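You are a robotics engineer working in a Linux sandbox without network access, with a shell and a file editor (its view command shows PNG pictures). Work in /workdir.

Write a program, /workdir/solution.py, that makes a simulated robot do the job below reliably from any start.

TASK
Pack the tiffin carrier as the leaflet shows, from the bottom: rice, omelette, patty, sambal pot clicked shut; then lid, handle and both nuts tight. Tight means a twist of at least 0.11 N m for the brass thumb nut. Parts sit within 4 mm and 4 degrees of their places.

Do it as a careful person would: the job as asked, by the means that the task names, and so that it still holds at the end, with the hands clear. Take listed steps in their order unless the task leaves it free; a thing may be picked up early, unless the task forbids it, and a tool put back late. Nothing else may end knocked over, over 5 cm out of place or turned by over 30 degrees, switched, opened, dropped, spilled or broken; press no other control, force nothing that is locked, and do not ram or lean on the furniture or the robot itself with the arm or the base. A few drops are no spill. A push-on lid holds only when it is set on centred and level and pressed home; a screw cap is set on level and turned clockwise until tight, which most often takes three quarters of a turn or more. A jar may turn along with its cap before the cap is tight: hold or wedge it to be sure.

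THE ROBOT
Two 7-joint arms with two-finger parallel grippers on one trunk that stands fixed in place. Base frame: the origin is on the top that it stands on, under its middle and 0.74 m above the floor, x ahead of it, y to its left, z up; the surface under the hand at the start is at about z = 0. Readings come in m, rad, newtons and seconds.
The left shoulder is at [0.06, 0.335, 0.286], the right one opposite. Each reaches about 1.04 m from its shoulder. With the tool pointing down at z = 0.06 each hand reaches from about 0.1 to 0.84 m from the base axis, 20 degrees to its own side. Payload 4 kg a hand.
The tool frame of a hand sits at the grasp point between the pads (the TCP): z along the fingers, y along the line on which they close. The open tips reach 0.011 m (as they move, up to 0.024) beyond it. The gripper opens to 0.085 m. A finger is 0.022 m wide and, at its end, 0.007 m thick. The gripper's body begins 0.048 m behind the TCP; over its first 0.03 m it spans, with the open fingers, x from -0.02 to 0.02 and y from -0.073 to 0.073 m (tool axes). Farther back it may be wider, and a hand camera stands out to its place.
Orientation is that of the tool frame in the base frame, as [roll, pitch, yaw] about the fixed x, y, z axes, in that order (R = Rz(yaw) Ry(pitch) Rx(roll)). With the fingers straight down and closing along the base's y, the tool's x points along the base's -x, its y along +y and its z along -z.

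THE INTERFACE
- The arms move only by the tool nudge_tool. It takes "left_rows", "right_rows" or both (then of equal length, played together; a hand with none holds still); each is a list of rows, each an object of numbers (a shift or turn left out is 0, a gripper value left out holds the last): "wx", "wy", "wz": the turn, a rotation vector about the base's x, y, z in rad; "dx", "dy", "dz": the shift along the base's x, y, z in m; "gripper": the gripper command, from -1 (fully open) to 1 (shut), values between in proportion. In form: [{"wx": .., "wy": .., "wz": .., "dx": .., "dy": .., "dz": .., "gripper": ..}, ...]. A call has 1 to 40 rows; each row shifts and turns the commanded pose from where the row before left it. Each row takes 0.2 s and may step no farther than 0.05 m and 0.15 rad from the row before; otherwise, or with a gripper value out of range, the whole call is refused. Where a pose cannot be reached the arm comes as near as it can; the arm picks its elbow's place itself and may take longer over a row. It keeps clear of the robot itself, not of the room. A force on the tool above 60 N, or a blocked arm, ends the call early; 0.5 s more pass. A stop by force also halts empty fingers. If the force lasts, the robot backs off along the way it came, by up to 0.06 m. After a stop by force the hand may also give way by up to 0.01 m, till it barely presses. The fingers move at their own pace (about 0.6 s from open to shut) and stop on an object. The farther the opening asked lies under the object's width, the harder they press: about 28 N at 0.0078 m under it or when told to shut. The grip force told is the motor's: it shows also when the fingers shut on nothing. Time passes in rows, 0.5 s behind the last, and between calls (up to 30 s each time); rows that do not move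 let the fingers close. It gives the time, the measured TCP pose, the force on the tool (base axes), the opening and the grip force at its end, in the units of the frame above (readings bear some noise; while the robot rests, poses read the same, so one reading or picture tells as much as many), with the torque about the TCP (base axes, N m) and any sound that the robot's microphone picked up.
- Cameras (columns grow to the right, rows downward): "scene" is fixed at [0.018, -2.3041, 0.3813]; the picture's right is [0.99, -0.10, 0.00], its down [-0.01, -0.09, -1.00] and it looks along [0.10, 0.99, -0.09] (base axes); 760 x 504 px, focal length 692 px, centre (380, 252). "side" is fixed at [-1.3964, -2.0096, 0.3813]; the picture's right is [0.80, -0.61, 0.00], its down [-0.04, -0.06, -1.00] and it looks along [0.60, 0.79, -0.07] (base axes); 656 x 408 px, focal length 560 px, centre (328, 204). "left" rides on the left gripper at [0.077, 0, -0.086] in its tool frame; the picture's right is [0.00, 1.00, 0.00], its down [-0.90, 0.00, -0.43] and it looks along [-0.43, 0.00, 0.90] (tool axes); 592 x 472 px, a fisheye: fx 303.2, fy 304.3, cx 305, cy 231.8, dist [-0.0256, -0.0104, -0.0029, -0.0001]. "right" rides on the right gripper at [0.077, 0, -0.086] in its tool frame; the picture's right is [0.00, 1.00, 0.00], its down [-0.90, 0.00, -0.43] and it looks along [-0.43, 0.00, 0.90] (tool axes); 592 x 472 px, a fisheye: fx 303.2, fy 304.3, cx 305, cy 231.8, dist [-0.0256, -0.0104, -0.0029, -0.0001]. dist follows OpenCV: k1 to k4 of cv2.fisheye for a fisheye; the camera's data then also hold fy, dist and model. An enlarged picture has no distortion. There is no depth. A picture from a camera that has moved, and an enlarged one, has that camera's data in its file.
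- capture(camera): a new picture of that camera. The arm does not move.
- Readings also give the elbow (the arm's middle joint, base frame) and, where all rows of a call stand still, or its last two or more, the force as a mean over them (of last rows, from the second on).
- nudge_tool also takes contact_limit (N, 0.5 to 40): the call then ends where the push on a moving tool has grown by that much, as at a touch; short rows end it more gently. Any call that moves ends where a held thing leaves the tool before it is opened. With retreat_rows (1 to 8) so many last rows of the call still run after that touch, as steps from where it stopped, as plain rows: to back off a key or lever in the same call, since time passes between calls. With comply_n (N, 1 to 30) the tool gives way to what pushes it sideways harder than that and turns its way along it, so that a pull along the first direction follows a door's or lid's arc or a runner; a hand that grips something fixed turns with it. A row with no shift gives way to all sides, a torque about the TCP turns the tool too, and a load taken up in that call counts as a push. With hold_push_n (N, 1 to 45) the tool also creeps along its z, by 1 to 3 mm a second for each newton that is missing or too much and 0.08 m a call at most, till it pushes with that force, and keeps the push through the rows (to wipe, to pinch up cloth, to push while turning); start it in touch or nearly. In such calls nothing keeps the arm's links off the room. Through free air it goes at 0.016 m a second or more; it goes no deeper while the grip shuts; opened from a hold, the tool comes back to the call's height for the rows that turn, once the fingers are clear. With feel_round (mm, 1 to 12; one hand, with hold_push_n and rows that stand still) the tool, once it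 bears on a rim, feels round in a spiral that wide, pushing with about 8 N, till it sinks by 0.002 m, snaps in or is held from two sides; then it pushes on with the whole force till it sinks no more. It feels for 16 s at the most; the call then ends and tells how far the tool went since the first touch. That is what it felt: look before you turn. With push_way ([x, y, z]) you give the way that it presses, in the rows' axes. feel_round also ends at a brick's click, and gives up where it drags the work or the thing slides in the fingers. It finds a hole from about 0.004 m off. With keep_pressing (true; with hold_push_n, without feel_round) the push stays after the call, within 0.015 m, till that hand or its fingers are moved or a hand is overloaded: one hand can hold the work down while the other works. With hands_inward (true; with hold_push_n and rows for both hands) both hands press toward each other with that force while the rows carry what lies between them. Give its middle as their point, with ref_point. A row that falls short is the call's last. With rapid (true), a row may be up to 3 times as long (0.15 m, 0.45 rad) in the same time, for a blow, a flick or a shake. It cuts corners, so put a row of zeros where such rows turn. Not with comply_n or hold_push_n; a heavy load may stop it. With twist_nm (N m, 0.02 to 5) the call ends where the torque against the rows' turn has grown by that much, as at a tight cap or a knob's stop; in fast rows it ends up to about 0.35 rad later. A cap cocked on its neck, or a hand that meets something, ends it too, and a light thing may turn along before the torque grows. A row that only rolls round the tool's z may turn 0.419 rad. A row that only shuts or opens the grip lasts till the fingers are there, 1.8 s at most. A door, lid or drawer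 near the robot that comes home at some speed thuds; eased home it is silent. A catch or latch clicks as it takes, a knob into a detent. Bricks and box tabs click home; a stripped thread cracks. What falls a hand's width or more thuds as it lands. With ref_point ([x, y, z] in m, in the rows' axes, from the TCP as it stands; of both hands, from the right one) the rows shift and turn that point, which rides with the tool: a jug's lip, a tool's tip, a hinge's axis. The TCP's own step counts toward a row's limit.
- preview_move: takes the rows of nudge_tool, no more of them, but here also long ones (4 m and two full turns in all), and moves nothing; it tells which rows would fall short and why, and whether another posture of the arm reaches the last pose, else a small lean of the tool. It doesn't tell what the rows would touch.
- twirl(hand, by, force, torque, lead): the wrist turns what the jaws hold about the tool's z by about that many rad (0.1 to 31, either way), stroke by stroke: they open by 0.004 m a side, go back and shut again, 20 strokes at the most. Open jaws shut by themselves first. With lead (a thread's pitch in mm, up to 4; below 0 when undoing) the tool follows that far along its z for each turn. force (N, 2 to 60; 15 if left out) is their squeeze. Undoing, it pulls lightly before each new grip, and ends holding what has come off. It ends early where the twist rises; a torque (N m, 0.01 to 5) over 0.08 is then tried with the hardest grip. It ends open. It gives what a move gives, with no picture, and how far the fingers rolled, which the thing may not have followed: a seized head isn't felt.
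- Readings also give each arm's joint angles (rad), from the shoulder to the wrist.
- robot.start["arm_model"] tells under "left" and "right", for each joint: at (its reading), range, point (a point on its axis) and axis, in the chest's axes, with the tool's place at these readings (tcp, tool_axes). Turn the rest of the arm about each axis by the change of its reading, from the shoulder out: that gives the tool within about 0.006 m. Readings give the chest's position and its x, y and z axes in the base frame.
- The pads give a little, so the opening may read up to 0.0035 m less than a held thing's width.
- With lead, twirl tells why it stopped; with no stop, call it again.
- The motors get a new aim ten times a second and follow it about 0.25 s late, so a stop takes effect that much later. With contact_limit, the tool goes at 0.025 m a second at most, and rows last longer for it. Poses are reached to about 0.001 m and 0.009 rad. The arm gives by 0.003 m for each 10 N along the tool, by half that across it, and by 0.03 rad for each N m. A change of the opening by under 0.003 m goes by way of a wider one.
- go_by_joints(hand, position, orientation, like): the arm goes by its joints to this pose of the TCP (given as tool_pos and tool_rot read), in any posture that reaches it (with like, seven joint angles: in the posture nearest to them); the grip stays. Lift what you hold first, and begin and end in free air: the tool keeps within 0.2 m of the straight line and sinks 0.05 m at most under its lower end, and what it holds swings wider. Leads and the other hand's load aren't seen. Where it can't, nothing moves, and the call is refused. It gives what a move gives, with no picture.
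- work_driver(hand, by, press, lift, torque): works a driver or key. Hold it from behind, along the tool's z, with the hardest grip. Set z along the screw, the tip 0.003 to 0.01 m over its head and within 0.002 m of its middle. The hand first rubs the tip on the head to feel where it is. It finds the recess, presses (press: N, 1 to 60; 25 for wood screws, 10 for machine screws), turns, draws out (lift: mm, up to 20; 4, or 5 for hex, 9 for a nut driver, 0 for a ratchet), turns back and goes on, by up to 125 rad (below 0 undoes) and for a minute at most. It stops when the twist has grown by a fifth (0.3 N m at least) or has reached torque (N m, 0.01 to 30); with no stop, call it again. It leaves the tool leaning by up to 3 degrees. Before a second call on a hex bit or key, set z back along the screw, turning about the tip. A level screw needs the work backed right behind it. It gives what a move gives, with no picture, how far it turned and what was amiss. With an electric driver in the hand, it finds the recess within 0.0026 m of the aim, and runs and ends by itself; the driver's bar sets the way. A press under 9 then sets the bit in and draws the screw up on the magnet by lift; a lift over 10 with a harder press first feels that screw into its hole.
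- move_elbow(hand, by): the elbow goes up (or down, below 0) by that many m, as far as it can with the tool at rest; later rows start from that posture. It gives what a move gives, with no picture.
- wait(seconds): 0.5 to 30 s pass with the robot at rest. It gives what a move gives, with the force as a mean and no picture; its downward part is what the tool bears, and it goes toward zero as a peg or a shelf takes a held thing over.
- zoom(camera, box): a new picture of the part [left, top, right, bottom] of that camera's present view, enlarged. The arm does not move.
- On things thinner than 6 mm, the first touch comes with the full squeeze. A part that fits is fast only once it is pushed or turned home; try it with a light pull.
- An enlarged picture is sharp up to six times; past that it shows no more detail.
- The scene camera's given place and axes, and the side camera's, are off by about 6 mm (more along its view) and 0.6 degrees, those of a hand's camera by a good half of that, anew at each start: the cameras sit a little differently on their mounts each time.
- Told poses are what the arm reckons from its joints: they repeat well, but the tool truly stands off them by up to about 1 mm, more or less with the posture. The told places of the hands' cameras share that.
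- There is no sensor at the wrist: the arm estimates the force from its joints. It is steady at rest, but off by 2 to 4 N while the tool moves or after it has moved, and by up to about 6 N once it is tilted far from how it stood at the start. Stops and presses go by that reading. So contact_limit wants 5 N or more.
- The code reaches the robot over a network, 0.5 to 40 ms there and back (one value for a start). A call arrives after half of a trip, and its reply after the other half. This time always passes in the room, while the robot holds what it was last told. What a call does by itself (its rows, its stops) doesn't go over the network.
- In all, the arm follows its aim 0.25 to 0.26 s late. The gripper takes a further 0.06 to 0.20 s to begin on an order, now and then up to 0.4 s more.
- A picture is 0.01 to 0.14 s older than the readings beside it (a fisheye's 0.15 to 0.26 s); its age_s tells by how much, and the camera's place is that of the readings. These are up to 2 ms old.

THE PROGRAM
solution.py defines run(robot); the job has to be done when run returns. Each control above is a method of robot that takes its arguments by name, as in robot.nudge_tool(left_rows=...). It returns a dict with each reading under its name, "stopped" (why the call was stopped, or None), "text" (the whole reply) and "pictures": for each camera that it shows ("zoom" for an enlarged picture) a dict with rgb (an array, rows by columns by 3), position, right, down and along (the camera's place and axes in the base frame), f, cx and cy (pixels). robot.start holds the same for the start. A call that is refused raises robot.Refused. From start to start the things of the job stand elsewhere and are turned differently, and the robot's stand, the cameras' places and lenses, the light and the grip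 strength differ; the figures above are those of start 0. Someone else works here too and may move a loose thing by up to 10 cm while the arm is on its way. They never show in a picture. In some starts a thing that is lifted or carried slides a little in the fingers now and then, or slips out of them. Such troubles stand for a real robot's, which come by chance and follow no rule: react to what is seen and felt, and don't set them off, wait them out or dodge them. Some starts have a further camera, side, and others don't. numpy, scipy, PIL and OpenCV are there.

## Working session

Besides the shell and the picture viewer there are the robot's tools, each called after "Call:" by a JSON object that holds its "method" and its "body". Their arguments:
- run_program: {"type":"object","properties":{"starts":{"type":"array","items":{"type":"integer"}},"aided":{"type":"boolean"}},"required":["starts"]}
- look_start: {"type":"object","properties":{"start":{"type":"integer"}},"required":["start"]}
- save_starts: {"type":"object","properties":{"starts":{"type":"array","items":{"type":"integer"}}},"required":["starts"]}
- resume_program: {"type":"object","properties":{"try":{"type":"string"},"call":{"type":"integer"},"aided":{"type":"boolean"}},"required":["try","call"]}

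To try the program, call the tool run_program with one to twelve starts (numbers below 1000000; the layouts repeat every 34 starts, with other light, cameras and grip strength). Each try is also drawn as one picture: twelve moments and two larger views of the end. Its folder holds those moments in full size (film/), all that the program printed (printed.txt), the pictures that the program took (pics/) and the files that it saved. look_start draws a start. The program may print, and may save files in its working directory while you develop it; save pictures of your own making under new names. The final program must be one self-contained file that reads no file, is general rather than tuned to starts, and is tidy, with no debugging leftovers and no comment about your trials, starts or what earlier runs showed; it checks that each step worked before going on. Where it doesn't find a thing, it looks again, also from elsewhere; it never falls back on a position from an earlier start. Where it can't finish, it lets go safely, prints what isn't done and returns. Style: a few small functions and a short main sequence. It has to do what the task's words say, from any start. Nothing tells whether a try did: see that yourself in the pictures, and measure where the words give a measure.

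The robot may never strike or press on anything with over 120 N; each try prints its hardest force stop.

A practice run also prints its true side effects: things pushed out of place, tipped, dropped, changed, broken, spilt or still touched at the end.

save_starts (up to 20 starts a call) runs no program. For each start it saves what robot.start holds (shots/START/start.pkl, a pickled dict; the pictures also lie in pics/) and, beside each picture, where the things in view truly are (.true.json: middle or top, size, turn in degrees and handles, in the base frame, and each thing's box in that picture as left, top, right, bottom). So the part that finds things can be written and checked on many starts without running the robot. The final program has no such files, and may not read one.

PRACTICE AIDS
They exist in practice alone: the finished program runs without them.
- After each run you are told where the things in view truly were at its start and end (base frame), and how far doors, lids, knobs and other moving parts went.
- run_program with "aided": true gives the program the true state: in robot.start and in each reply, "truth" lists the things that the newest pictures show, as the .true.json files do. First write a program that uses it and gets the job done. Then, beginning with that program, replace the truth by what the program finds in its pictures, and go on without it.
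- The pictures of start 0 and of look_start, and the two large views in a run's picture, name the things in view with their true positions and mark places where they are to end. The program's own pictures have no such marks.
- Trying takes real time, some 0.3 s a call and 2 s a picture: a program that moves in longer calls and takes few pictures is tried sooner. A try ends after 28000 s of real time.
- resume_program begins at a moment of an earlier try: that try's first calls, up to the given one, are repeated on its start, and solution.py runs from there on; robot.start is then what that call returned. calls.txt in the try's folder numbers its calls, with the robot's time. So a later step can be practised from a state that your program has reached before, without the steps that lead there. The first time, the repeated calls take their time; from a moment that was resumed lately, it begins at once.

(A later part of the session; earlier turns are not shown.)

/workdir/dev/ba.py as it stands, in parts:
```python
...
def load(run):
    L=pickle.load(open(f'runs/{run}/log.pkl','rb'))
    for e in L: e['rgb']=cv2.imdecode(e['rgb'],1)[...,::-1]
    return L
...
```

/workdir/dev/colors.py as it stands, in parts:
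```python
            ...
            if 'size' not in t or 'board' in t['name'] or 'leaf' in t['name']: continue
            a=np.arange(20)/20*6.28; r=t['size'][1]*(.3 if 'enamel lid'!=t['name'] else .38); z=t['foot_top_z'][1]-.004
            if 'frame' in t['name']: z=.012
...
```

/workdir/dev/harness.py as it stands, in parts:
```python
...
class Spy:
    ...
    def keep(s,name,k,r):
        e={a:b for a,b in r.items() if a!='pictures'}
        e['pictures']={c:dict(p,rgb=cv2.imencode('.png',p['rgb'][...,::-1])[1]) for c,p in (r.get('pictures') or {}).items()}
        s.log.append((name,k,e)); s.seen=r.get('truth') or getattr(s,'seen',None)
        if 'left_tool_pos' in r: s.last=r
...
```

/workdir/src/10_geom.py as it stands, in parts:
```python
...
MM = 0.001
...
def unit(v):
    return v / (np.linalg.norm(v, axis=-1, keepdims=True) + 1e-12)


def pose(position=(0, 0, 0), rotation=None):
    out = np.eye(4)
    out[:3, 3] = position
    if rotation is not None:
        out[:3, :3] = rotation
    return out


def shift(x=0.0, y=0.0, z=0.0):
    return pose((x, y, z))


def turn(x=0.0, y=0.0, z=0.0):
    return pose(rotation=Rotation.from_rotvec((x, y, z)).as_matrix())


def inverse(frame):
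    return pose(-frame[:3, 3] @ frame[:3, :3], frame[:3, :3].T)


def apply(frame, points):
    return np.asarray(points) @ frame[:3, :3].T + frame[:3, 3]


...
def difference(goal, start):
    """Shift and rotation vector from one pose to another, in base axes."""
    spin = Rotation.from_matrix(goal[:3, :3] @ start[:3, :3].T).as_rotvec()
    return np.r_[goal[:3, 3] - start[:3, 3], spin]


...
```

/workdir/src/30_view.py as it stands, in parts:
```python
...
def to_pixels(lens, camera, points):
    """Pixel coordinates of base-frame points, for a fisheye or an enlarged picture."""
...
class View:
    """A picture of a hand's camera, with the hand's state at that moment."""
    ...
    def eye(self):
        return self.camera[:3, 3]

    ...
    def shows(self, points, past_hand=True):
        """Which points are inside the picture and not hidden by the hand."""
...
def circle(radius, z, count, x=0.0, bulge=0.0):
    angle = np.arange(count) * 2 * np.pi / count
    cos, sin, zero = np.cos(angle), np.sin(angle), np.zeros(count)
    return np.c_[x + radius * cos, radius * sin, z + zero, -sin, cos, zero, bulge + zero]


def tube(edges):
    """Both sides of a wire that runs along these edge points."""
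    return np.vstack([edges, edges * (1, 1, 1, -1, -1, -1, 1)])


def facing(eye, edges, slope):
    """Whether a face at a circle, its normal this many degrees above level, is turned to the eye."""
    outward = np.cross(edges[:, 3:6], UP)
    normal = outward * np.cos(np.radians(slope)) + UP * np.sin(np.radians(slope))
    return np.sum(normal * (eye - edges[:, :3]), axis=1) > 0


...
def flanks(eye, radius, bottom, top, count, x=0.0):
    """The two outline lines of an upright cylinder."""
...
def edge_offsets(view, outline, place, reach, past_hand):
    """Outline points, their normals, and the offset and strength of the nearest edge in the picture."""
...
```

View /workdir/dev/plan0.png

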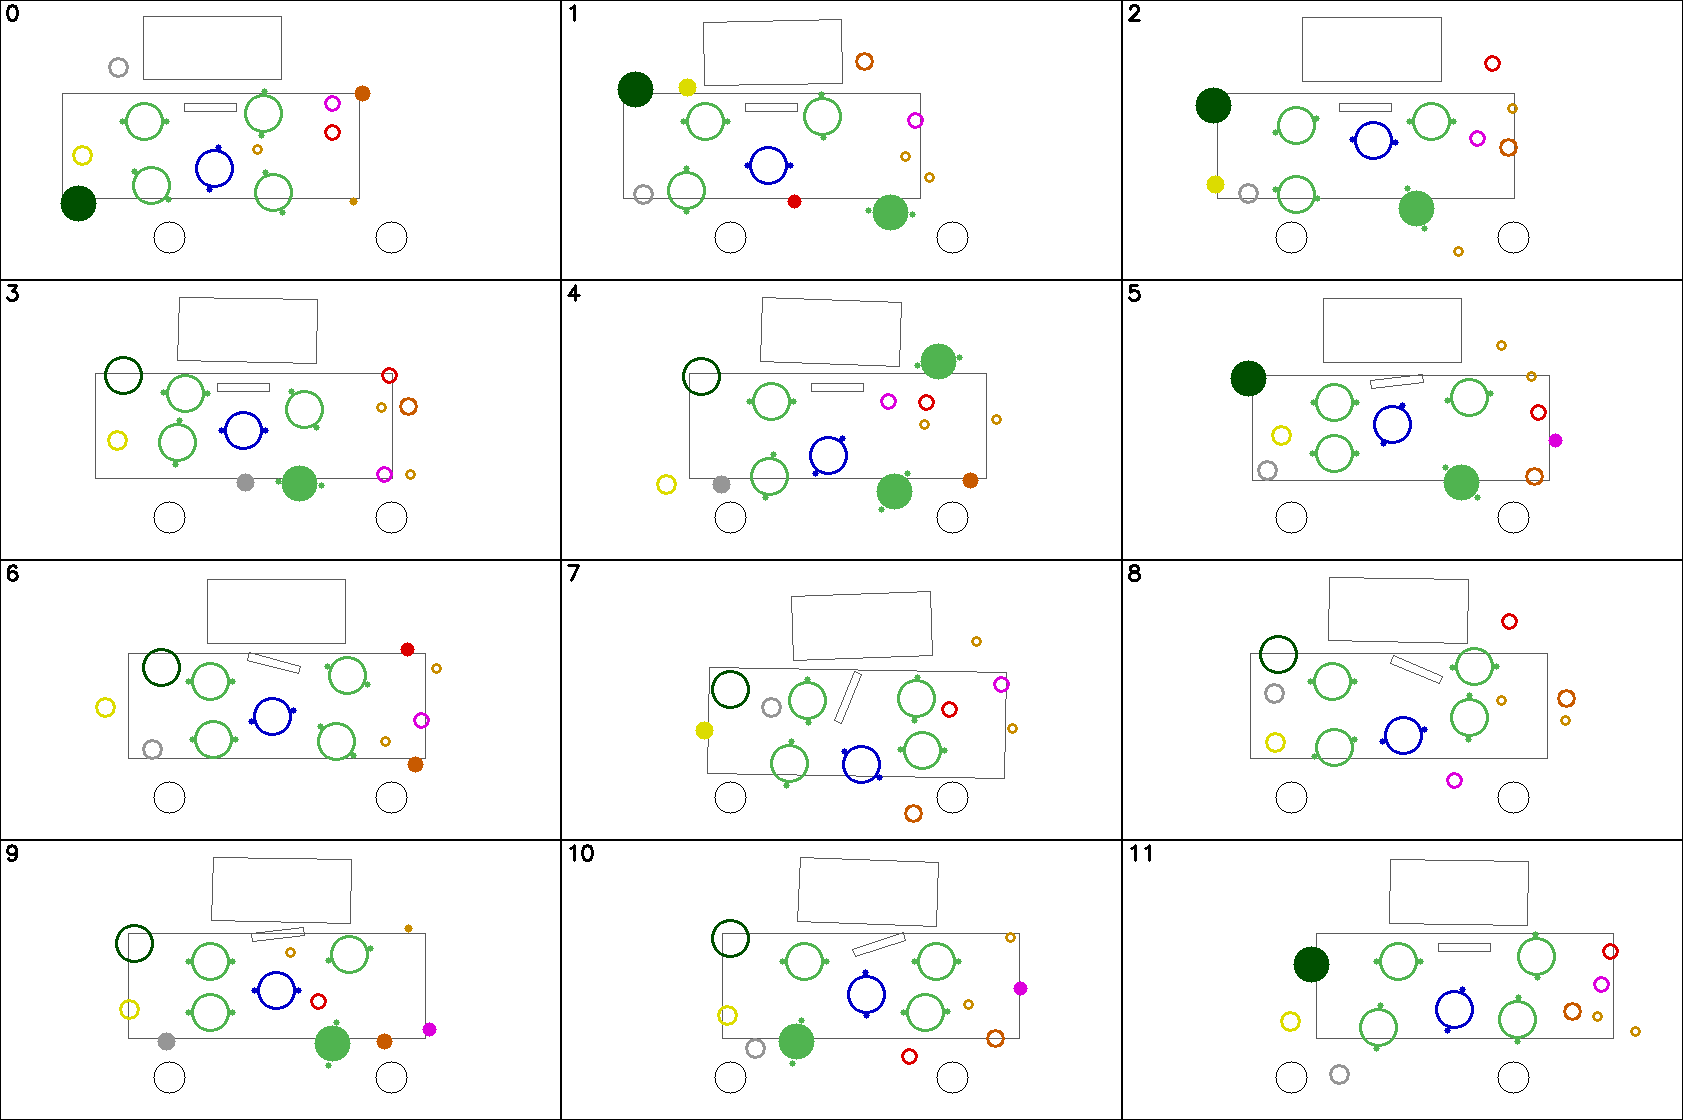

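Call:
{"method": "run_program", "body": {"starts": [13,8], "aided": true}}

```text
start 13: the program ran to its end; ended at 290 s after 127 calls; force stops 0; side effects: none; picture: runs/006_start13/film.png
truly, at the start (base frame, m): tiffin frame middle [0.28, 0.066, 0.119], turned 97.0 degrees; enamel tin middle [0.2, 0.224, 0.031], turned 180.0 degrees; enamel tin middle [0.415, 0.246, 0.031], turned 9.0 degrees; enamel tin middle [0.184, -0.199, 0.031], turned -157.0 degrees; enamel tin middle [0.413, -0.188, 0.031], turned -90.0 degrees; rice mound middle [0.314, 0.51, 0.016], turned 156.0 degrees; spring onion omelette middle [0.259, 0.392, 0.017], turned -135.0 degrees; potato patty middle [0.156, -0.505, 0.011], turned 139.0 degrees; sambal pot middle [0.367, -0.511, 0.012], turned 159.0 degrees; enamel lid middle [0.614, 0.362, 0.012], turned -3.0 degrees; carrying handle middle [0.453, 0.012, 0.032], turned -90.0 degrees; sambal pot lid middle [0.297, -0.364, 0.014], turned -96.0 degrees; brass thumb nut middle [0.179, -0.323, 0.016], turned 91.0 degrees; brass thumb nut middle [0.621, -0.373, 0.008], turned 113.0 degrees; beige prep board middle [0.338, 0.012, 0.004], turned -90.0 degrees; tiffin leaflet middle [0.625, -0.026, 0.133], turned -92.0 degrees
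truly, at the end (base frame, m): tiffin frame middle [0.28, 0.066, 0.119], turned 97.0 degrees; enamel tin middle [0.2, 0.224, 0.031], turned 180.0 degrees; enamel tin middle [0.415, 0.246, 0.031], turned 9.0 degrees; enamel tin middle [0.184, -0.199, 0.031], turned -157.0 degrees; enamel tin middle [0.413, -0.188, 0.031], turned -90.0 degrees; rice mound middle [0.314, 0.51, 0.016], turned 156.0 degrees; spring onion omelette middle [0.259, 0.392, 0.017], turned -135.0 degrees; potato patty middle [0.156, -0.505, 0.011], turned 139.0 degrees; sambal pot middle [0.367, -0.511, 0.012], turned 159.0 degrees; enamel lid middle [0.614, 0.362, 0.012], turned -3.0 degrees; carrying handle middle [0.453, 0.012, 0.032], turned -90.0 degrees; sambal pot lid middle [0.297, -0.364, 0.014], turned -96.0 degrees; brass thumb nut middle [0.179, -0.323, 0.016], turned 91.0 degrees; brass thumb nut middle [0.621, -0.373, 0.008], turned 113.0 degrees; orange t-shirt middle [0.284, -0.842, 0.01], its own corners (two of the hem, then the upper outer ends) [[0.492, -1.009, 0.002], [0.489, -0.701, 0.014], [0.261, -0.727, 0.012], [0.259, -0.974, 0.004]], the middle of its top edge [0.083, -0.827, 0.013], 63% lying open
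real 479 s, robot 290 s, calls 127, cpu 4

start 8: the program ran to its end; ended at 362 s after 157 calls; force stops 0; side effects: none; picture: runs/006_start8/film.png
truly, at the start (base frame, m): tiffin frame middle [0.247, -0.004, 0.119], turned 106.0 degrees; enamel tin middle [0.211, 0.207, 0.031], turned -67.0 degrees; enamel tin middle [0.413, 0.212, 0.031], turned -90.0 degrees; enamel tin middle [0.303, -0.202, 0.031], turned 178.0 degrees; enamel tin middle [0.456, -0.218, 0.031], turned 91.0 degrees; rice mound middle [0.374, 0.388, 0.024], turned -148.0 degrees; spring onion omelette middle [0.227, 0.386, 0.017], turned -43.0 degrees; potato patty middle [0.359, -0.498, 0.011], turned -125.0 degrees; sambal pot middle [0.593, -0.325, 0.012], turned -129.0 degrees; enamel lid middle [0.494, 0.377, 0.02], turned 78.0 degrees; carrying handle middle [0.447, -0.043, 0.032], turned -113.0 degrees; sambal pot lid middle [0.113, -0.159, 0.006], turned 91.0 degrees; brass thumb nut middle [0.353, -0.299, 0.016], turned 39.0 degrees; brass thumb nut middle [0.293, -0.494, 0.008], turned -81.0 degrees; tiffin leaflet middle [0.628, 0.012, 0.133], turned -91.0 degrees; beige prep board middle [0.338, 0.012, 0.004], turned -90.0 degrees
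truly, at the end (base frame, m): tiffin frame middle [0.247, -0.004, 0.119], turned 106.0 degrees; enamel tin middle [0.211, 0.207, 0.031], turned -67.0 degrees; enamel tin middle [0.413, 0.212, 0.031], turned -90.0 degrees; enamel tin middle [0.303, -0.202, 0.031], turned 178.0 degrees; enamel tin middle [0.456, -0.218, 0.031], turned 91.0 degrees; rice mound middle [0.374, 0.388, 0.024], turned -148.0 degrees; spring onion omelette middle [0.227, 0.386, 0.017], turned -43.0 degrees; potato patty middle [0.359, -0.498, 0.011], turned -125.0 degrees; sambal pot middle [0.593, -0.325, 0.012], turned -129.0 degrees; enamel lid middle [0.494, 0.377, 0.02], turned 78.0 degrees; carrying handle middle [0.447, -0.043, 0.032], turned -113.0 degrees; sambal pot lid middle [0.113, -0.159, 0.006], turned 91.0 degrees; brass thumb nut middle [0.353, -0.299, 0.016], turned 39.0 degrees; brass thumb nut middle [0.293, -0.494, 0.008], turned -81.0 degrees; orange t-shirt middle [0.284, -0.842, 0.01], its own corners (two of the hem, then the upper outer ends) [[0.492, -1.009, 0.002], [0.489, -0.701, 0.014], [0.261, -0.727, 0.012], [0.259, -0.974, 0.004]], the middle of its top edge [0.083, -0.827, 0.013], 63% lying open
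real 591 s, robot 362 s, calls 157, cpu 4
```

```bash
cd /workdir && cut -c1-200 runs/006_start13/out.txt | head -50; ls -la --time-style=full-iso runs/006_start13 runs/006_start8 solution.py
```

```text
left [-0.41  1.79 10.68] [0.05 0.08 0.17]
right [-0.98  2.61  5.33] [ 0.02  0.36 -0.19]
[12 19s] enamel tin right p [ 433.  -187.7  300. ] w 85.3 g 0.1 F [-0.4, 0.6, -0.9] T [0.02, -0.06, -0.08]  
[19 38s] enamel tin right p [ 361.1 -140.6  300. ] w 85.3 g 0.0 F [0.2, 0.8, -0.8] T [-0.05, -0.07, -0.04]  
[26 52s] enamel tin right p [ 361.3 -236.9  300.8] w 85.3 g 0.1 F [-1.4, -1.4, -0.3] T [0.25, -0.2, -0.08]  
[33 61s] enamel tin right p [ 412.8 -188.3  300.2] w 85.3 g 0.0 F [-0.6, 0.9, -0.7] T [0.0, -0.03, -0.06]  
[40 72s] tiffin frame right p [300.6  66.1 299.8] w 85.3 g 0.0 F [1.2, 0.5, -0.2] T [0.11, 0.08, -0.03]  
[47 89s] tiffin frame right p [228.7 114.4 299.8] w 85.3 g 0.2 F [-0.5, 0.7, 0.3] T [-0.11, -0.07, -0.1]  
[54 101s] tiffin frame right p [228.2  17.5 300.1] w 85.3 g 0.0 F [0.2, 0.9, -0.6] T [-0.09, 0.02, 0.05]  
[61 109s] tiffin frame right p [280.3  66.2 299.5] w 85.3 g 0.1 F [0.9, 0.3, -1.0] T [-0.04, 0.1, 0.04]  
[66 122s] carrying handle right p [473.1  12.1 300.2] w 85.3 g 0.0 F [-1.0, 0.0, -0.2] T [0.08, -0.24, 0.03]  
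[71 140s] carrying handle right p [418.5  73.8 299.2] w 85.3 g 0.0 F [0.0, -0.1, 0.0] T [0.01, -0.01, -0.09]  
[76 154s] carrying handle right p [418.  -50.2 300.6] w 85.3 g 0.1 F [-0.1, 0.0, -0.1] T [0.09, -0.05, -0.04]  
[81 170s] sambal pot right p [ 386.6 -511.6  300.5] w 85.3 g 0.0 F [-0.2, 0.7, -1.2] T [0.01, -0.11, -0.06]  
[86 180s] sambal pot right p [ 314.9 -461.2  299.7] w 85.3 g 0.1 F [1.2, -0.5, -1.0] T [0.09, 0.14, -0.05]  
[91 195s] sambal pot right p [ 315.9 -559.5  300.1] w 85.3 g 0.0 F [0.8, 0.0, 0.0] T [0.05, 0.0, -0.04]  
[96 205s] sambal pot right p [ 366.3 -510.7  300.4] w 85.3 g 0.3 F [0.6, -0.4, 0.4] T [0.1, 0.04, -0.06]  
skip sambal pot lid 0
skip sambal pot lid 1.6
skip sambal pot lid -1.6
[101 211s] sambal pot lid right p [ 297.2 -364.3  299.9] w 85.3 g 0.1 F [0.5, -0.3, -0.7] T [0.17, 0.07, 0.0]  
skip brass thumb nut 0
skip brass thumb nut 1.6
skip brass thumb nut -1.6
skip brass thumb nut 3.1
skip potato patty 0
skip potato patty 1.6
skip potato patty -1.6
skip potato patty 3.1
skip enamel lid 0
[107 234s] enamel lid left p [562.2 410.4 299. ] w 85.3 g 0.1 F [-1.3, 0.6, -0.3] T [-0.06, -0.29, 0.05]  
[112 248s] enamel lid left p [562.2 313.4 299.4] w 85.3 g 0.1 F [-2.4, -0.5, -0.5] T [0.03, -0.33, -0.15]  
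[117 258s] enamel lid left p [613.2 362.4 300.5] w 85.3 g 0.0 F [0.8, 0.7, 1.2] T [-0.06, -0.05, -0.03]  
skip spring onion omelette 0
skip spring onion omelette 1.6
skip spring onion omelette -1.6
skip spring onion omelette 3.1
[122 270s] rice mound left p [333.9 510.1 299.9] w 85.3 g 0.0 F [-1.1, 1.9, -1.1] T [-0.3, -0.24, -0.15]  
[127 290s] rice mound left p [279.2 571.4 300.5] w 85.3 g 0.1 F [-1.0, 0.3, -0.3] T [-0.04, -0.24, -0.13]  
skip rice mound 0.6
-rw-r--r-- 1 agent agent 20188 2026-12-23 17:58:40.967153162 +0000 solution.py

runs/006_start13:
total 32832
drwxr-xr-x 4 agent agent     4096 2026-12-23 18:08:05.257837400 +0000 .
drwxr-xr-x 9 agent agent     4096 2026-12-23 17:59:42.941859958 +0000 ..
-rw-r--r-- 1 agent agent     2434 1970-01-01 00:00:00.000000000 +0000 calls.txt
drwxr-xr-x 2 agent agent     4096 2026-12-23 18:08:05.241837400 +0000 film
-rw-r--r-- 1 agent agent  1286810 1970-01-01 00:00:00.000000000 +0000 film.png
-rw-r--r-- 1 agent agent     2781 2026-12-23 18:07:41.965838446 +0000 out.txt
drwxr-xr-x 2 agent agent     4096 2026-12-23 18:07:39.524586362 +0000 pics
-rw-r--r-- 1 agent agent       42 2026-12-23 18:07:41.965838446 +0000 printed.txt
-rw-r--r-- 1 agent agent    20188 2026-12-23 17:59:41.998031344 +0000 solution.py
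-rw-r--r-- 1 agent agent 18208221 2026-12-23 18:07:41.977838445 +0000 spy.pkl
-rw-r--r-- 1 agent agent 14068618 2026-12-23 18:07:41.965838446 +0000 views.pkl

runs/006_start8:
total 33540
drwxr-xr-x 4 agent agent     4096 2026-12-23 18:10:00.089832243 +0000 .
drwxr-xr-x 9 agent agent     4096 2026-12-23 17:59:42.941859958 +0000 ..
-rw-r--r-- 1 agent agent     3064 1970-01-01 00:00:00.000000000 +0000 calls.txt
drwxr-xr-x 2 agent agent     4096 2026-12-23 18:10:00.073832243 +0000 film
-rw-r--r-- 1 agent agent  1260441 1970-01-01 00:00:00.000000000 +0000 film.png
-rw-r--r-- 1 agent agent     3327 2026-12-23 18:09:34.354593792 +0000 out.txt
drwxr-xr-x 2 agent agent     4096 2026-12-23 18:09:32.564581840 +0000 pics
-rw-r--r-- 1 agent agent       42 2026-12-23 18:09:34.365833398 +0000 printed.txt
-rw-r--r-- 1 agent agent    20188 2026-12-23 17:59:42.949714669 +0000 solution.py
-rw-r--r-- 1 agent agent 18448512 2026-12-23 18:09:34.381833397 +0000 spy.pkl
-rw-r--r-- 1 agent agent 14578185 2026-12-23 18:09:34.365833398 +0000 views.pkl
```

```bash
cd /workdir && sed -i 's/s.log.append((name,k,e)); s.seen/e["wall"]=time.time(); s.log.append((name,k,e)); s.seen/' dev/harness.py && cat > dev/geo2.py <<'EOF'
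import sys,glob,pickle,json; sys.path.insert(0,'dev')
exec(''.join(open(f).read() for f in sorted(glob.glob('src/*.py'))))
np.set_printoptions(precision=2,suppress=True,linewidth=200)
def tpose(t): return pose(np.array(t['centre'])-[0,0,t['size'][2]/2])@turn(z=np.radians(t['yaw']))
def loadviews(run):
    out=[]
    for tag,t,p,cam,tool,w,hand,mount in pickle.load(open(f'runs/{run}/views.pkl','rb')):
        p=dict(p,rgb=cv2.imdecode(p['rgb'],1)[...,::-1].copy()); v=View(p,cam,tool,w); v.tag,v.t,v.hand,v.mount=tag,t,hand,mount; out.append(v)
    return out
def draw(view,outline,place,im=None,col=(255,0,255),sc=1,r=1):
    if im is None: im=cv2.resize(view.picture['rgb'][...,::-1],None,fx=sc,fy=sc,interpolation=cv2.INTER_CUBIC)
    e=outline(apply(inverse(place),view.eye)/MM); P=apply(place,e[:,:3]*MM); al=e[:,3:6]@place[:3,:3].T
    P=P+e[:,6:]*MM*unit(np.cross(P-view.eye,al)); ok=view.shows(P,outline is not pad_outline)
    for (u,v),o in zip((to_pixels(view.picture,view.camera,P)*sc-.5).clip(-9999,9999),ok):
        if o: cv2.circle(im,(int(u*16),int(v*16)),int(16*r),col,-1,cv2.LINE_AA,4)
    return im
def mont(ims,cols,out='dev/a.png',sc=1):
    ims=[cv2.resize(i,None,fx=sc,fy=sc,interpolation=cv2.INTER_AREA) if sc!=1 else i for i in ims]
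    H=max(i.shape[0] for i in ims);W=max(i.shape[1] for i in ims); M=np.zeros((-(-len(ims)//cols)*H,cols*W,3),np.uint8)
    for k,im in enumerate(ims): M[k//cols*H:k//cols*H+im.shape[0],k%cols*W:k%cols*W+im.shape[1]]=im
    cv2.imwrite(out,M)
bgr=lambda v:v.picture['rgb'][...,::-1].copy()
EOF
python - <<'EOF'
exec(open('dev/geo2.py').read())
V=loadviews('006_start8')
for i,v in enumerate(V): print(i,v.tag,end='; ')
mont([bgr(V[i]) for i in (0,1,2,3,4,5,6,7,8)],3,sc=.85)
mont([bgr(V[i]) for i in (12,13,14,15,16,17,24,25,26)],3,'dev/b.png',sc=.85)
EOF
```

```text
0 enamel tin; 1 enamel tin; 2 enamel tin; 3 enamel tin; 4 enamel tin; 5 enamel tin; 6 enamel tin; 7 enamel tin; 8 enamel tin; 9 enamel tin; 10 enamel tin; 11 enamel tin; 12 tiffin frame; 13 tiffin frame; 14 tiffin frame; 15 tiffin frame; 16 tiffin frame; 17 tiffin frame; 18 tiffin frame; 19 tiffin frame; 20 tiffin frame; 21 tiffin frame; 22 tiffin frame; 23 tiffin frame; 24 carrying handle; 25 carrying handle; 26 carrying handle; 27 sambal pot; 28 sambal pot; 29 sambal pot; 30 brass thumb nut; 31 brass thumb nut; 32 brass thumb nut; 33 potato patty; 34 potato patty; 35 potato patty; 36 potato patty; 37 enamel lid; 38 enamel lid; 39 enamel lid; 40 rice mound; 41 rice mound; 42 rice mound; 
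```

View /workdir/dev/a.png

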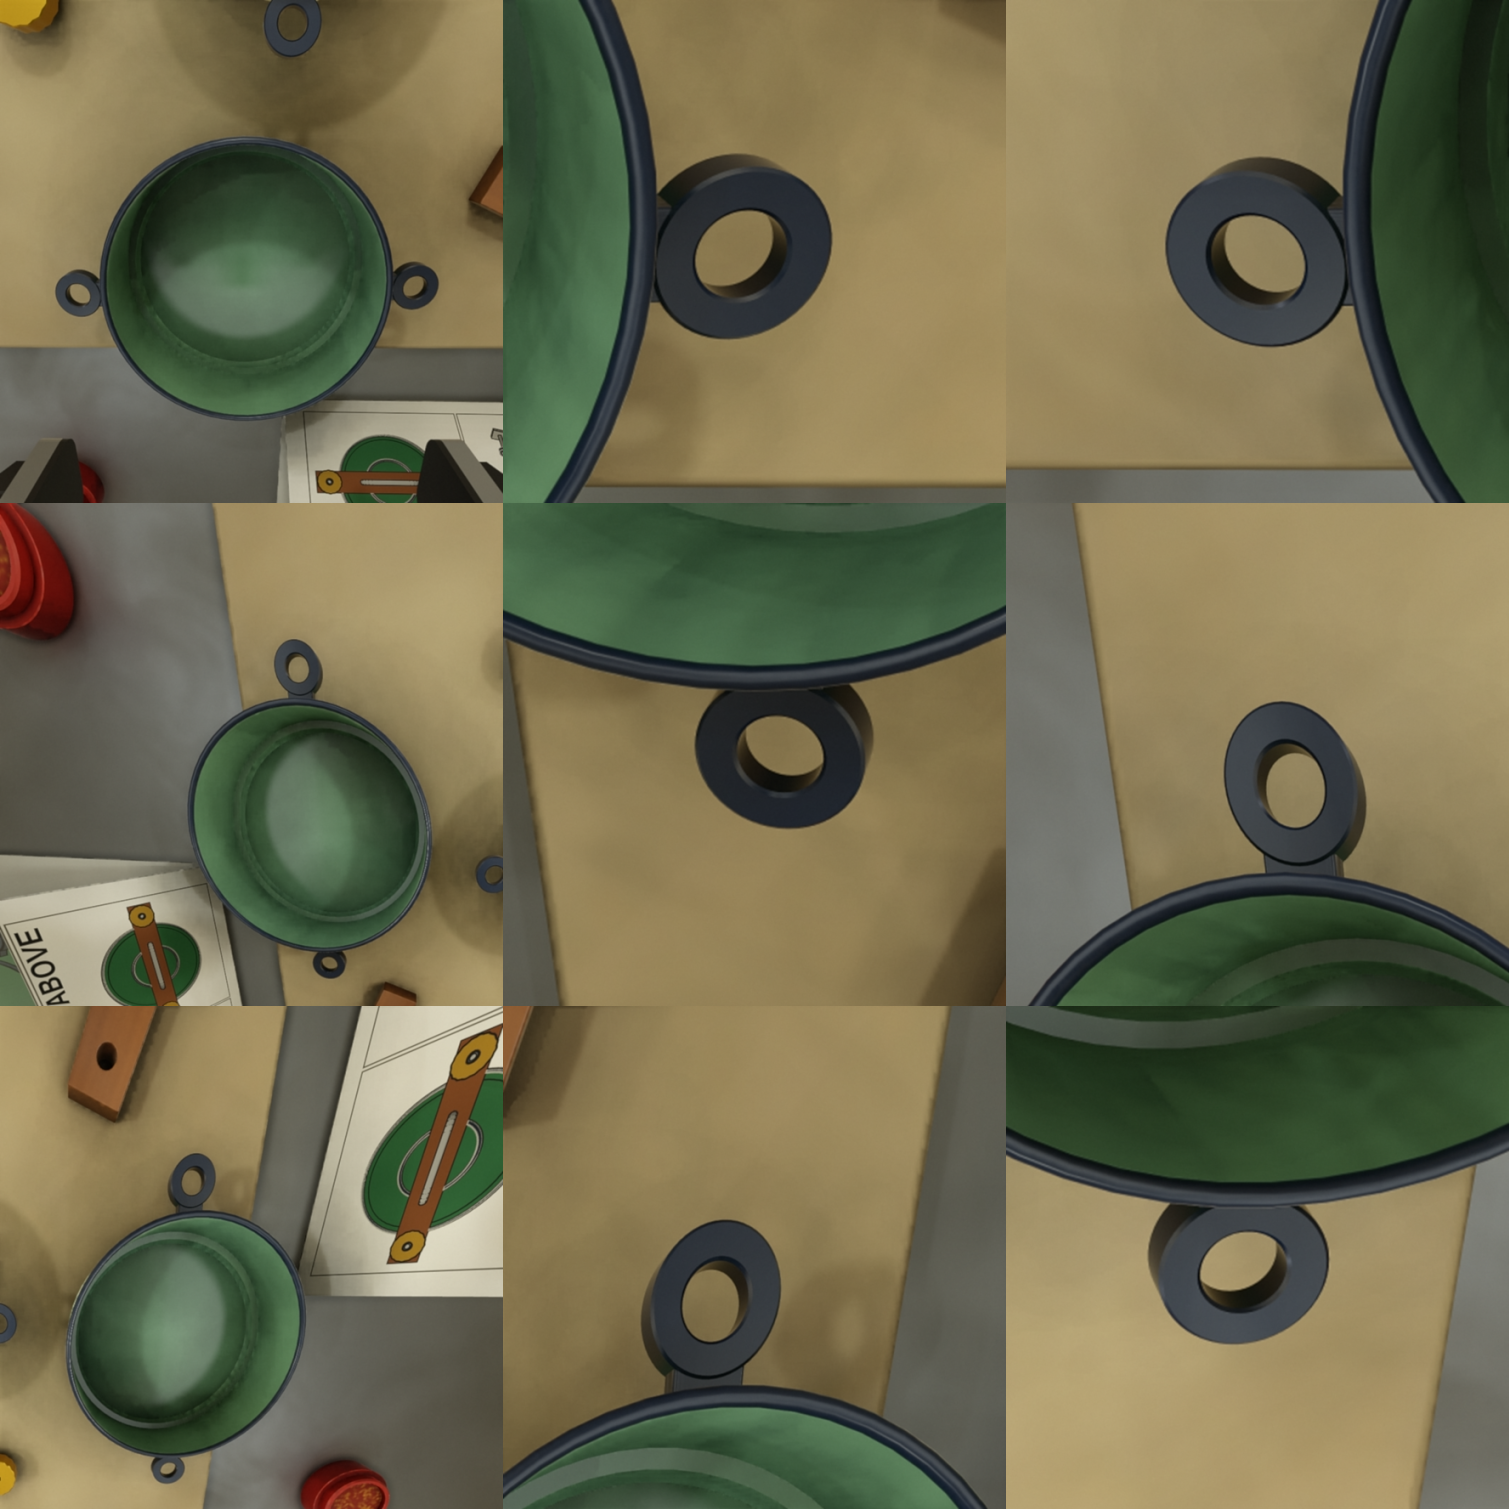

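View /workdir/dev/b.png

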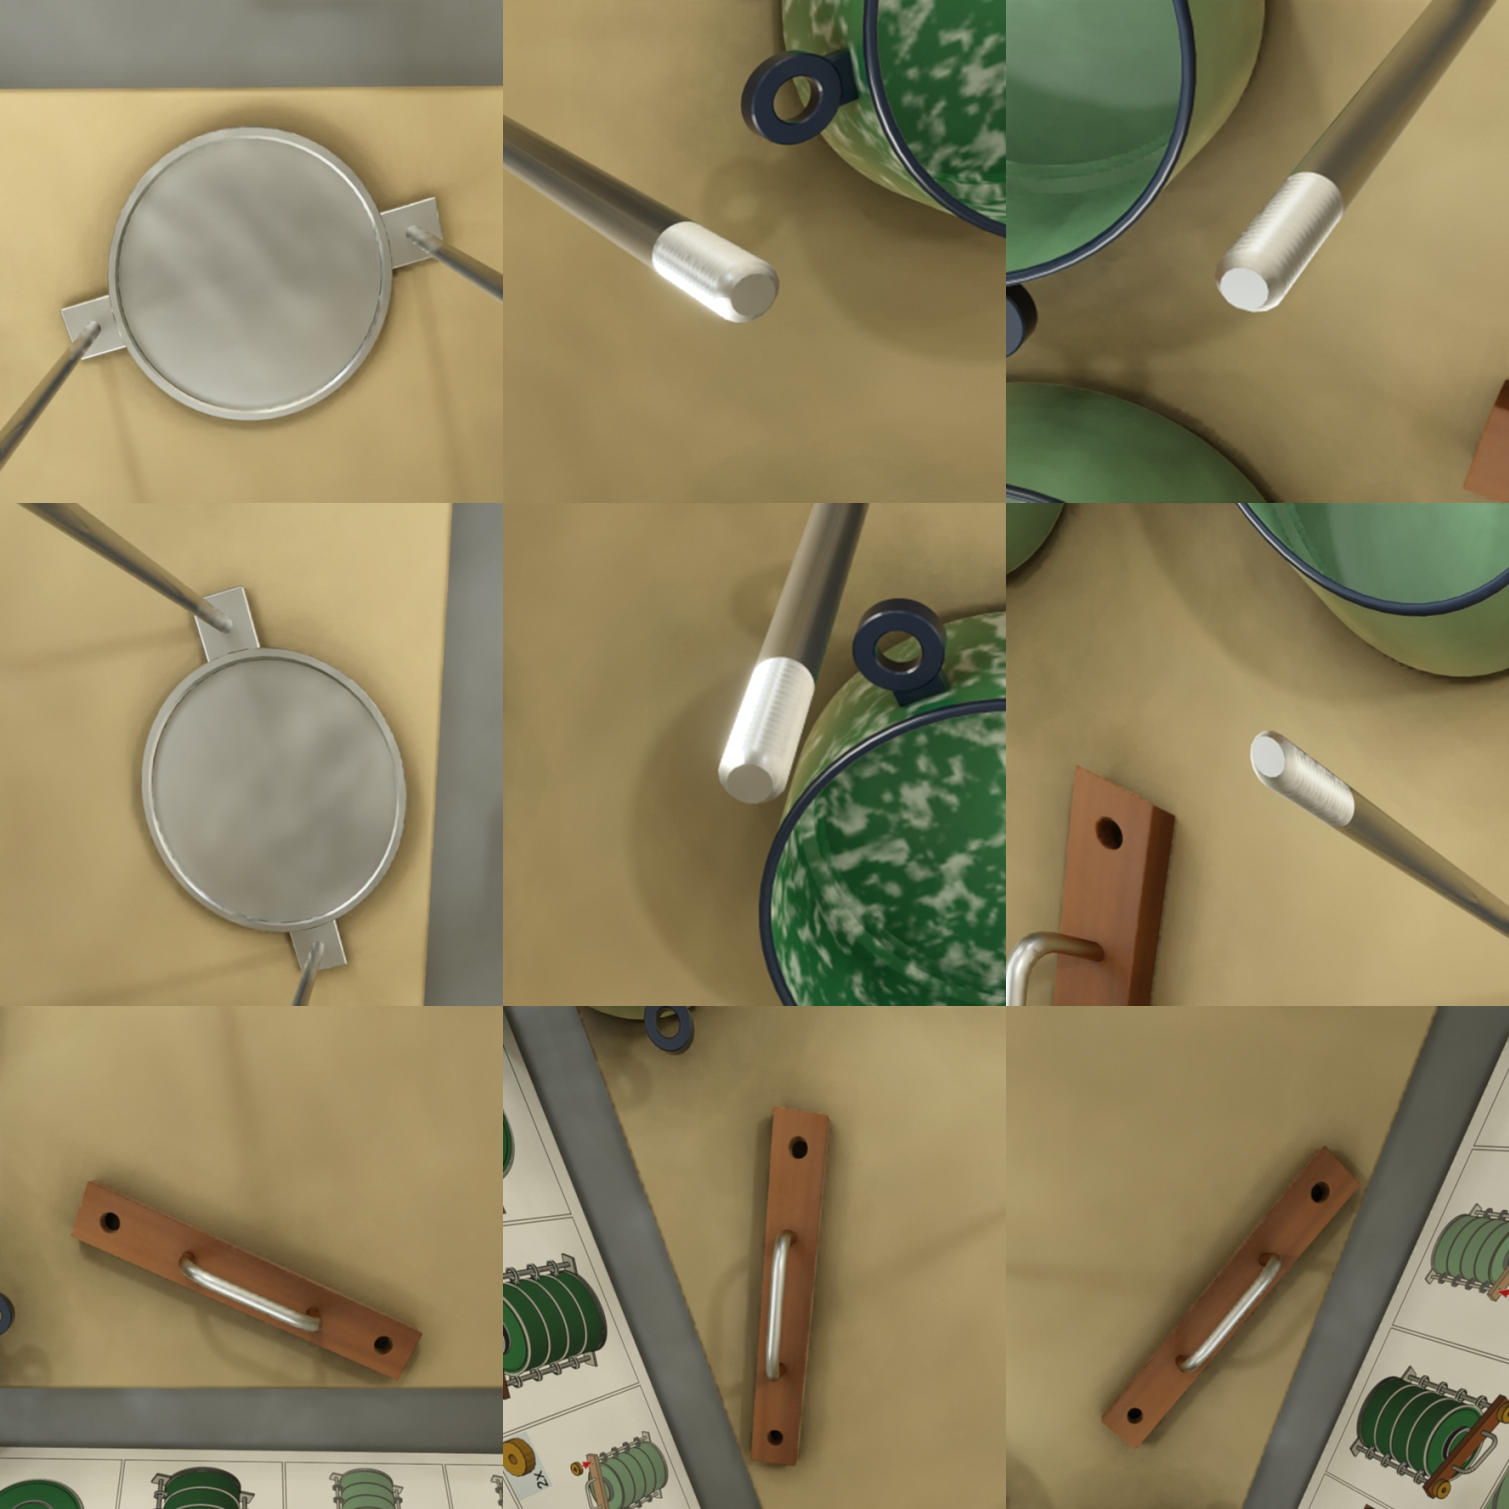

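```bash
cd /workdir && cat >> dev/geo2.py <<'EOF'
from scipy.optimize import least_squares
def shape_fit(groups,make,p0,sig,reaches=(4,3,2,1.2,.8,.5,.4,.3),wob=.3):
    """groups: list of (views, pose); make(p)->outline.  joint fit of the shape, poses and a small per-view shift"""
    keys=list(p0); x=np.array([p0[k] for k in keys],float); x0=x.copy(); S=np.array([sig.get(k,2) for k in keys])
    poses=[g[1].copy() for g in groups]; eyes={}
    for gi,(vs,_) in enumerate(groups):
        for v in vs: eyes.setdefault((gi,tuple(v.eye.round(4))),len(eyes))
    W=np.zeros((len(eyes),3)); n=len(x)+4*len(groups)+3*len(eyes)
    for reach in reaches:
        J=[];R=[];Wt=[]
        for gi,(vs,_) in enumerate(groups):
            for v in vs:
                ei=eyes[gi,tuple(v.eye.round(4))]; pl=shift(*W[ei]*MM)@poses[gi]; eye=apply(inverse(pl),v.eye)/MM
                def pts(x):
                    e=make(dict(zip(keys,x)))(eye); P=apply(pl,e[:,:3]*MM); return P+e[:,6:]*MM*unit(np.cross(P-v.eye,e[:,3:6]@pl[:3,:3].T))
                P=pts(x); ok=v.shows(P); f=edge_offsets(v,make(dict(zip(keys,x))),pl,reach*MM,True)
                if not len(f): continue
                j=np.zeros((len(f),n))
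                for k in range(len(x)):
                    for d in(1e-4,-1e-4):
                        y=x.copy(); y[k]+=d; Q=pts(y)
                        if Q.shape==P.shape: j[:,k]=np.sum((Q-P)[ok]*f[:,3:6],1)/d/MM; break
                o=len(x)+4*gi; j[:,o:o+3]=f[:,3:6]; j[:,o+3]=np.cross(f[:,:3]-pl[:3,3],f[:,3:6])[:,2]/.06
                o=len(x)+4*len(groups)+3*ei; j[:,o:o+3]=f[:,3:6]
                J.append(j);R.append(f[:,6]/MM);Wt.append(f[:,7])
        J=np.vstack(J);R=np.concatenate(R);Wt=np.concatenate(Wt); st=np.zeros(n)
        pri=np.r_[S,np.tile([5,5,1e-3,5],len(groups)),np.full(3*len(eyes),wob)]; pv=np.r_[x0-x,np.zeros(4*len(groups)),-W.ravel()]
        for sp in np.array([1,.7,.5,.35,.25])*reach:
            w=Wt/(1+((R-J@st)/sp)**2)**2/reach**2
            st=np.linalg.solve(J.T*w@J+np.diag(pri**-2.),J.T*w@R+pv/pri**2)
        x+=st[:len(x)]
        for gi in range(len(groups)):
            d=st[len(x)+4*gi:][:4]; poses[gi]=shift(*d[:3]*MM)@poses[gi]@turn(z=d[3]/60)
        W+=st[len(x)+4*len(groups):].reshape(-1,3)
    res=R-J@st; print({k:round(float(a),2) for k,a in zip(keys,x)},'inl',np.mean(abs(res)<.2).round(2),'wob',W.std(0))
    for g,p in zip(groups,poses): print('  pose err',difference(p,g[1])[:3]*1e3,np.degrees(difference(p,g[1])[5]).round(2))
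    return dict(zip(keys,x)),poses,lambda gi,v:shift(*W[eyes[gi,tuple(v.eye.round(4))]]*MM)@poses[gi]
def footpose(t):
    p=tpose(t); p[2,3]=t['foot_top_z'][0]; return p
ALL=lambda:[loadviews('006_start8'),loadviews('006_start13')]
def groups_of(runs,tag): return [([v for v in V if v.tag==tag],footpose([v for v in V if v.tag==tag][0].t)) for V in runs if any(v.tag==tag for v in V)]
EOF
python - <<'EOF'
exec(open('dev/geo2.py').read())
runs=ALL()
def mk(p):
    def o(eye):
        rows=[tube(circle(p['R'],p['z'],72,bulge=p['t']))]
        for s in(1,-1):
            x=s*p['e']
            top=circle(p['ro'],p['z1'],24,x); bot=circle(p['ro'],p['z0'],24,x); it=circle(p['ri'],p['z1'],24,x); ib=circle(p['ri'],p['z0'],24,x)
            out=lambda e:e[np.hypot(e[:,0],e[:,1])>60]
            rows+=[out(top[~facing(eye,top,-10)]),out(bot[facing(eye,bot,-10)]),it[facing(eye,it,-20)],ib[~facing(eye,ib,20)]]
        return np.vstack(rows)
    return o
G=groups_of(runs,'enamel tin')
p,P,pl=shape_fit(G,mk,dict(R=53.6,z=44.7,t=1.3,e=66,ro=9,ri=4.4,z1=38,z0=33),{})
mont([draw(v,mk(p),pl(0,v)) for v in G[0][0][:6]],3,sc=.9)
def mk(p):
    def o(eye):
        rows=[]
        for s in(1,-1):
            x=s*p['e']; rows+=[circle(p['rt'],p['z'],16,x),flanks(eye,p['r'],207,219,8,x),flanks(eye,p['r2'],150,200,8,x)]
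            c=circle(p['r'],p['zw'],16,x); rows+=[c[facing(eye,c,-20)]]
            c=circle(p['r'],p['zc'],16,x); rows+=[c[~facing(eye,c,45)]]
        c=circle(p['R'],p['zb'],72); rows+=[c[abs(c[:,1])>14],circle(p['Ri'],p['zb'],72)]
        return np.vstack(rows)
    return o
G=groups_of(runs,'tiffin frame')
p,P,pl=shape_fit(G,mk,dict(e=66,rt=1.9,z=222,r=3,r2=3,zw=205,zc=220.8,R=56,Ri=52.5,zb=5),{'rt':.3,'r':.3,'r2':.3,'zc':.3,'z':.3},reaches=(2,1.5,1.2,.8,.8,.5,.4,.3))
mont([draw(v,mk(p),pl(0,v)) for v in G[0][0][:6]],3,'dev/b.png',sc=.9)
EOF
```

```text
{'R': 53.44, 'z': 45.11, 't': 1.22, 'e': 65.64, 'ro': 8.93, 'ri': 4.55, 'z1': 37.94, 'z0': 34.11} inl 0.88 wob [0.15 0.23 0.22]
  pose err [-0.36 -0.79 -0.  ] 0.38
  pose err [-0.    0.37  0.  ] 0.12
{'e': 65.72, 'rt': 2.0, 'z': 221.82, 'r': 3.01, 'r2': 3.0, 'zw': 204.33, 'zc': 220.8, 'R': 55.75, 'Ri': 51.61, 'zb': 9.04} inl 0.74 wob [0.17 0.19 0.15]
  pose err [ 0.18 -0.65 -0.  ] -0.15
  pose err [-0.29  0.12  0.  ] 0.03
```

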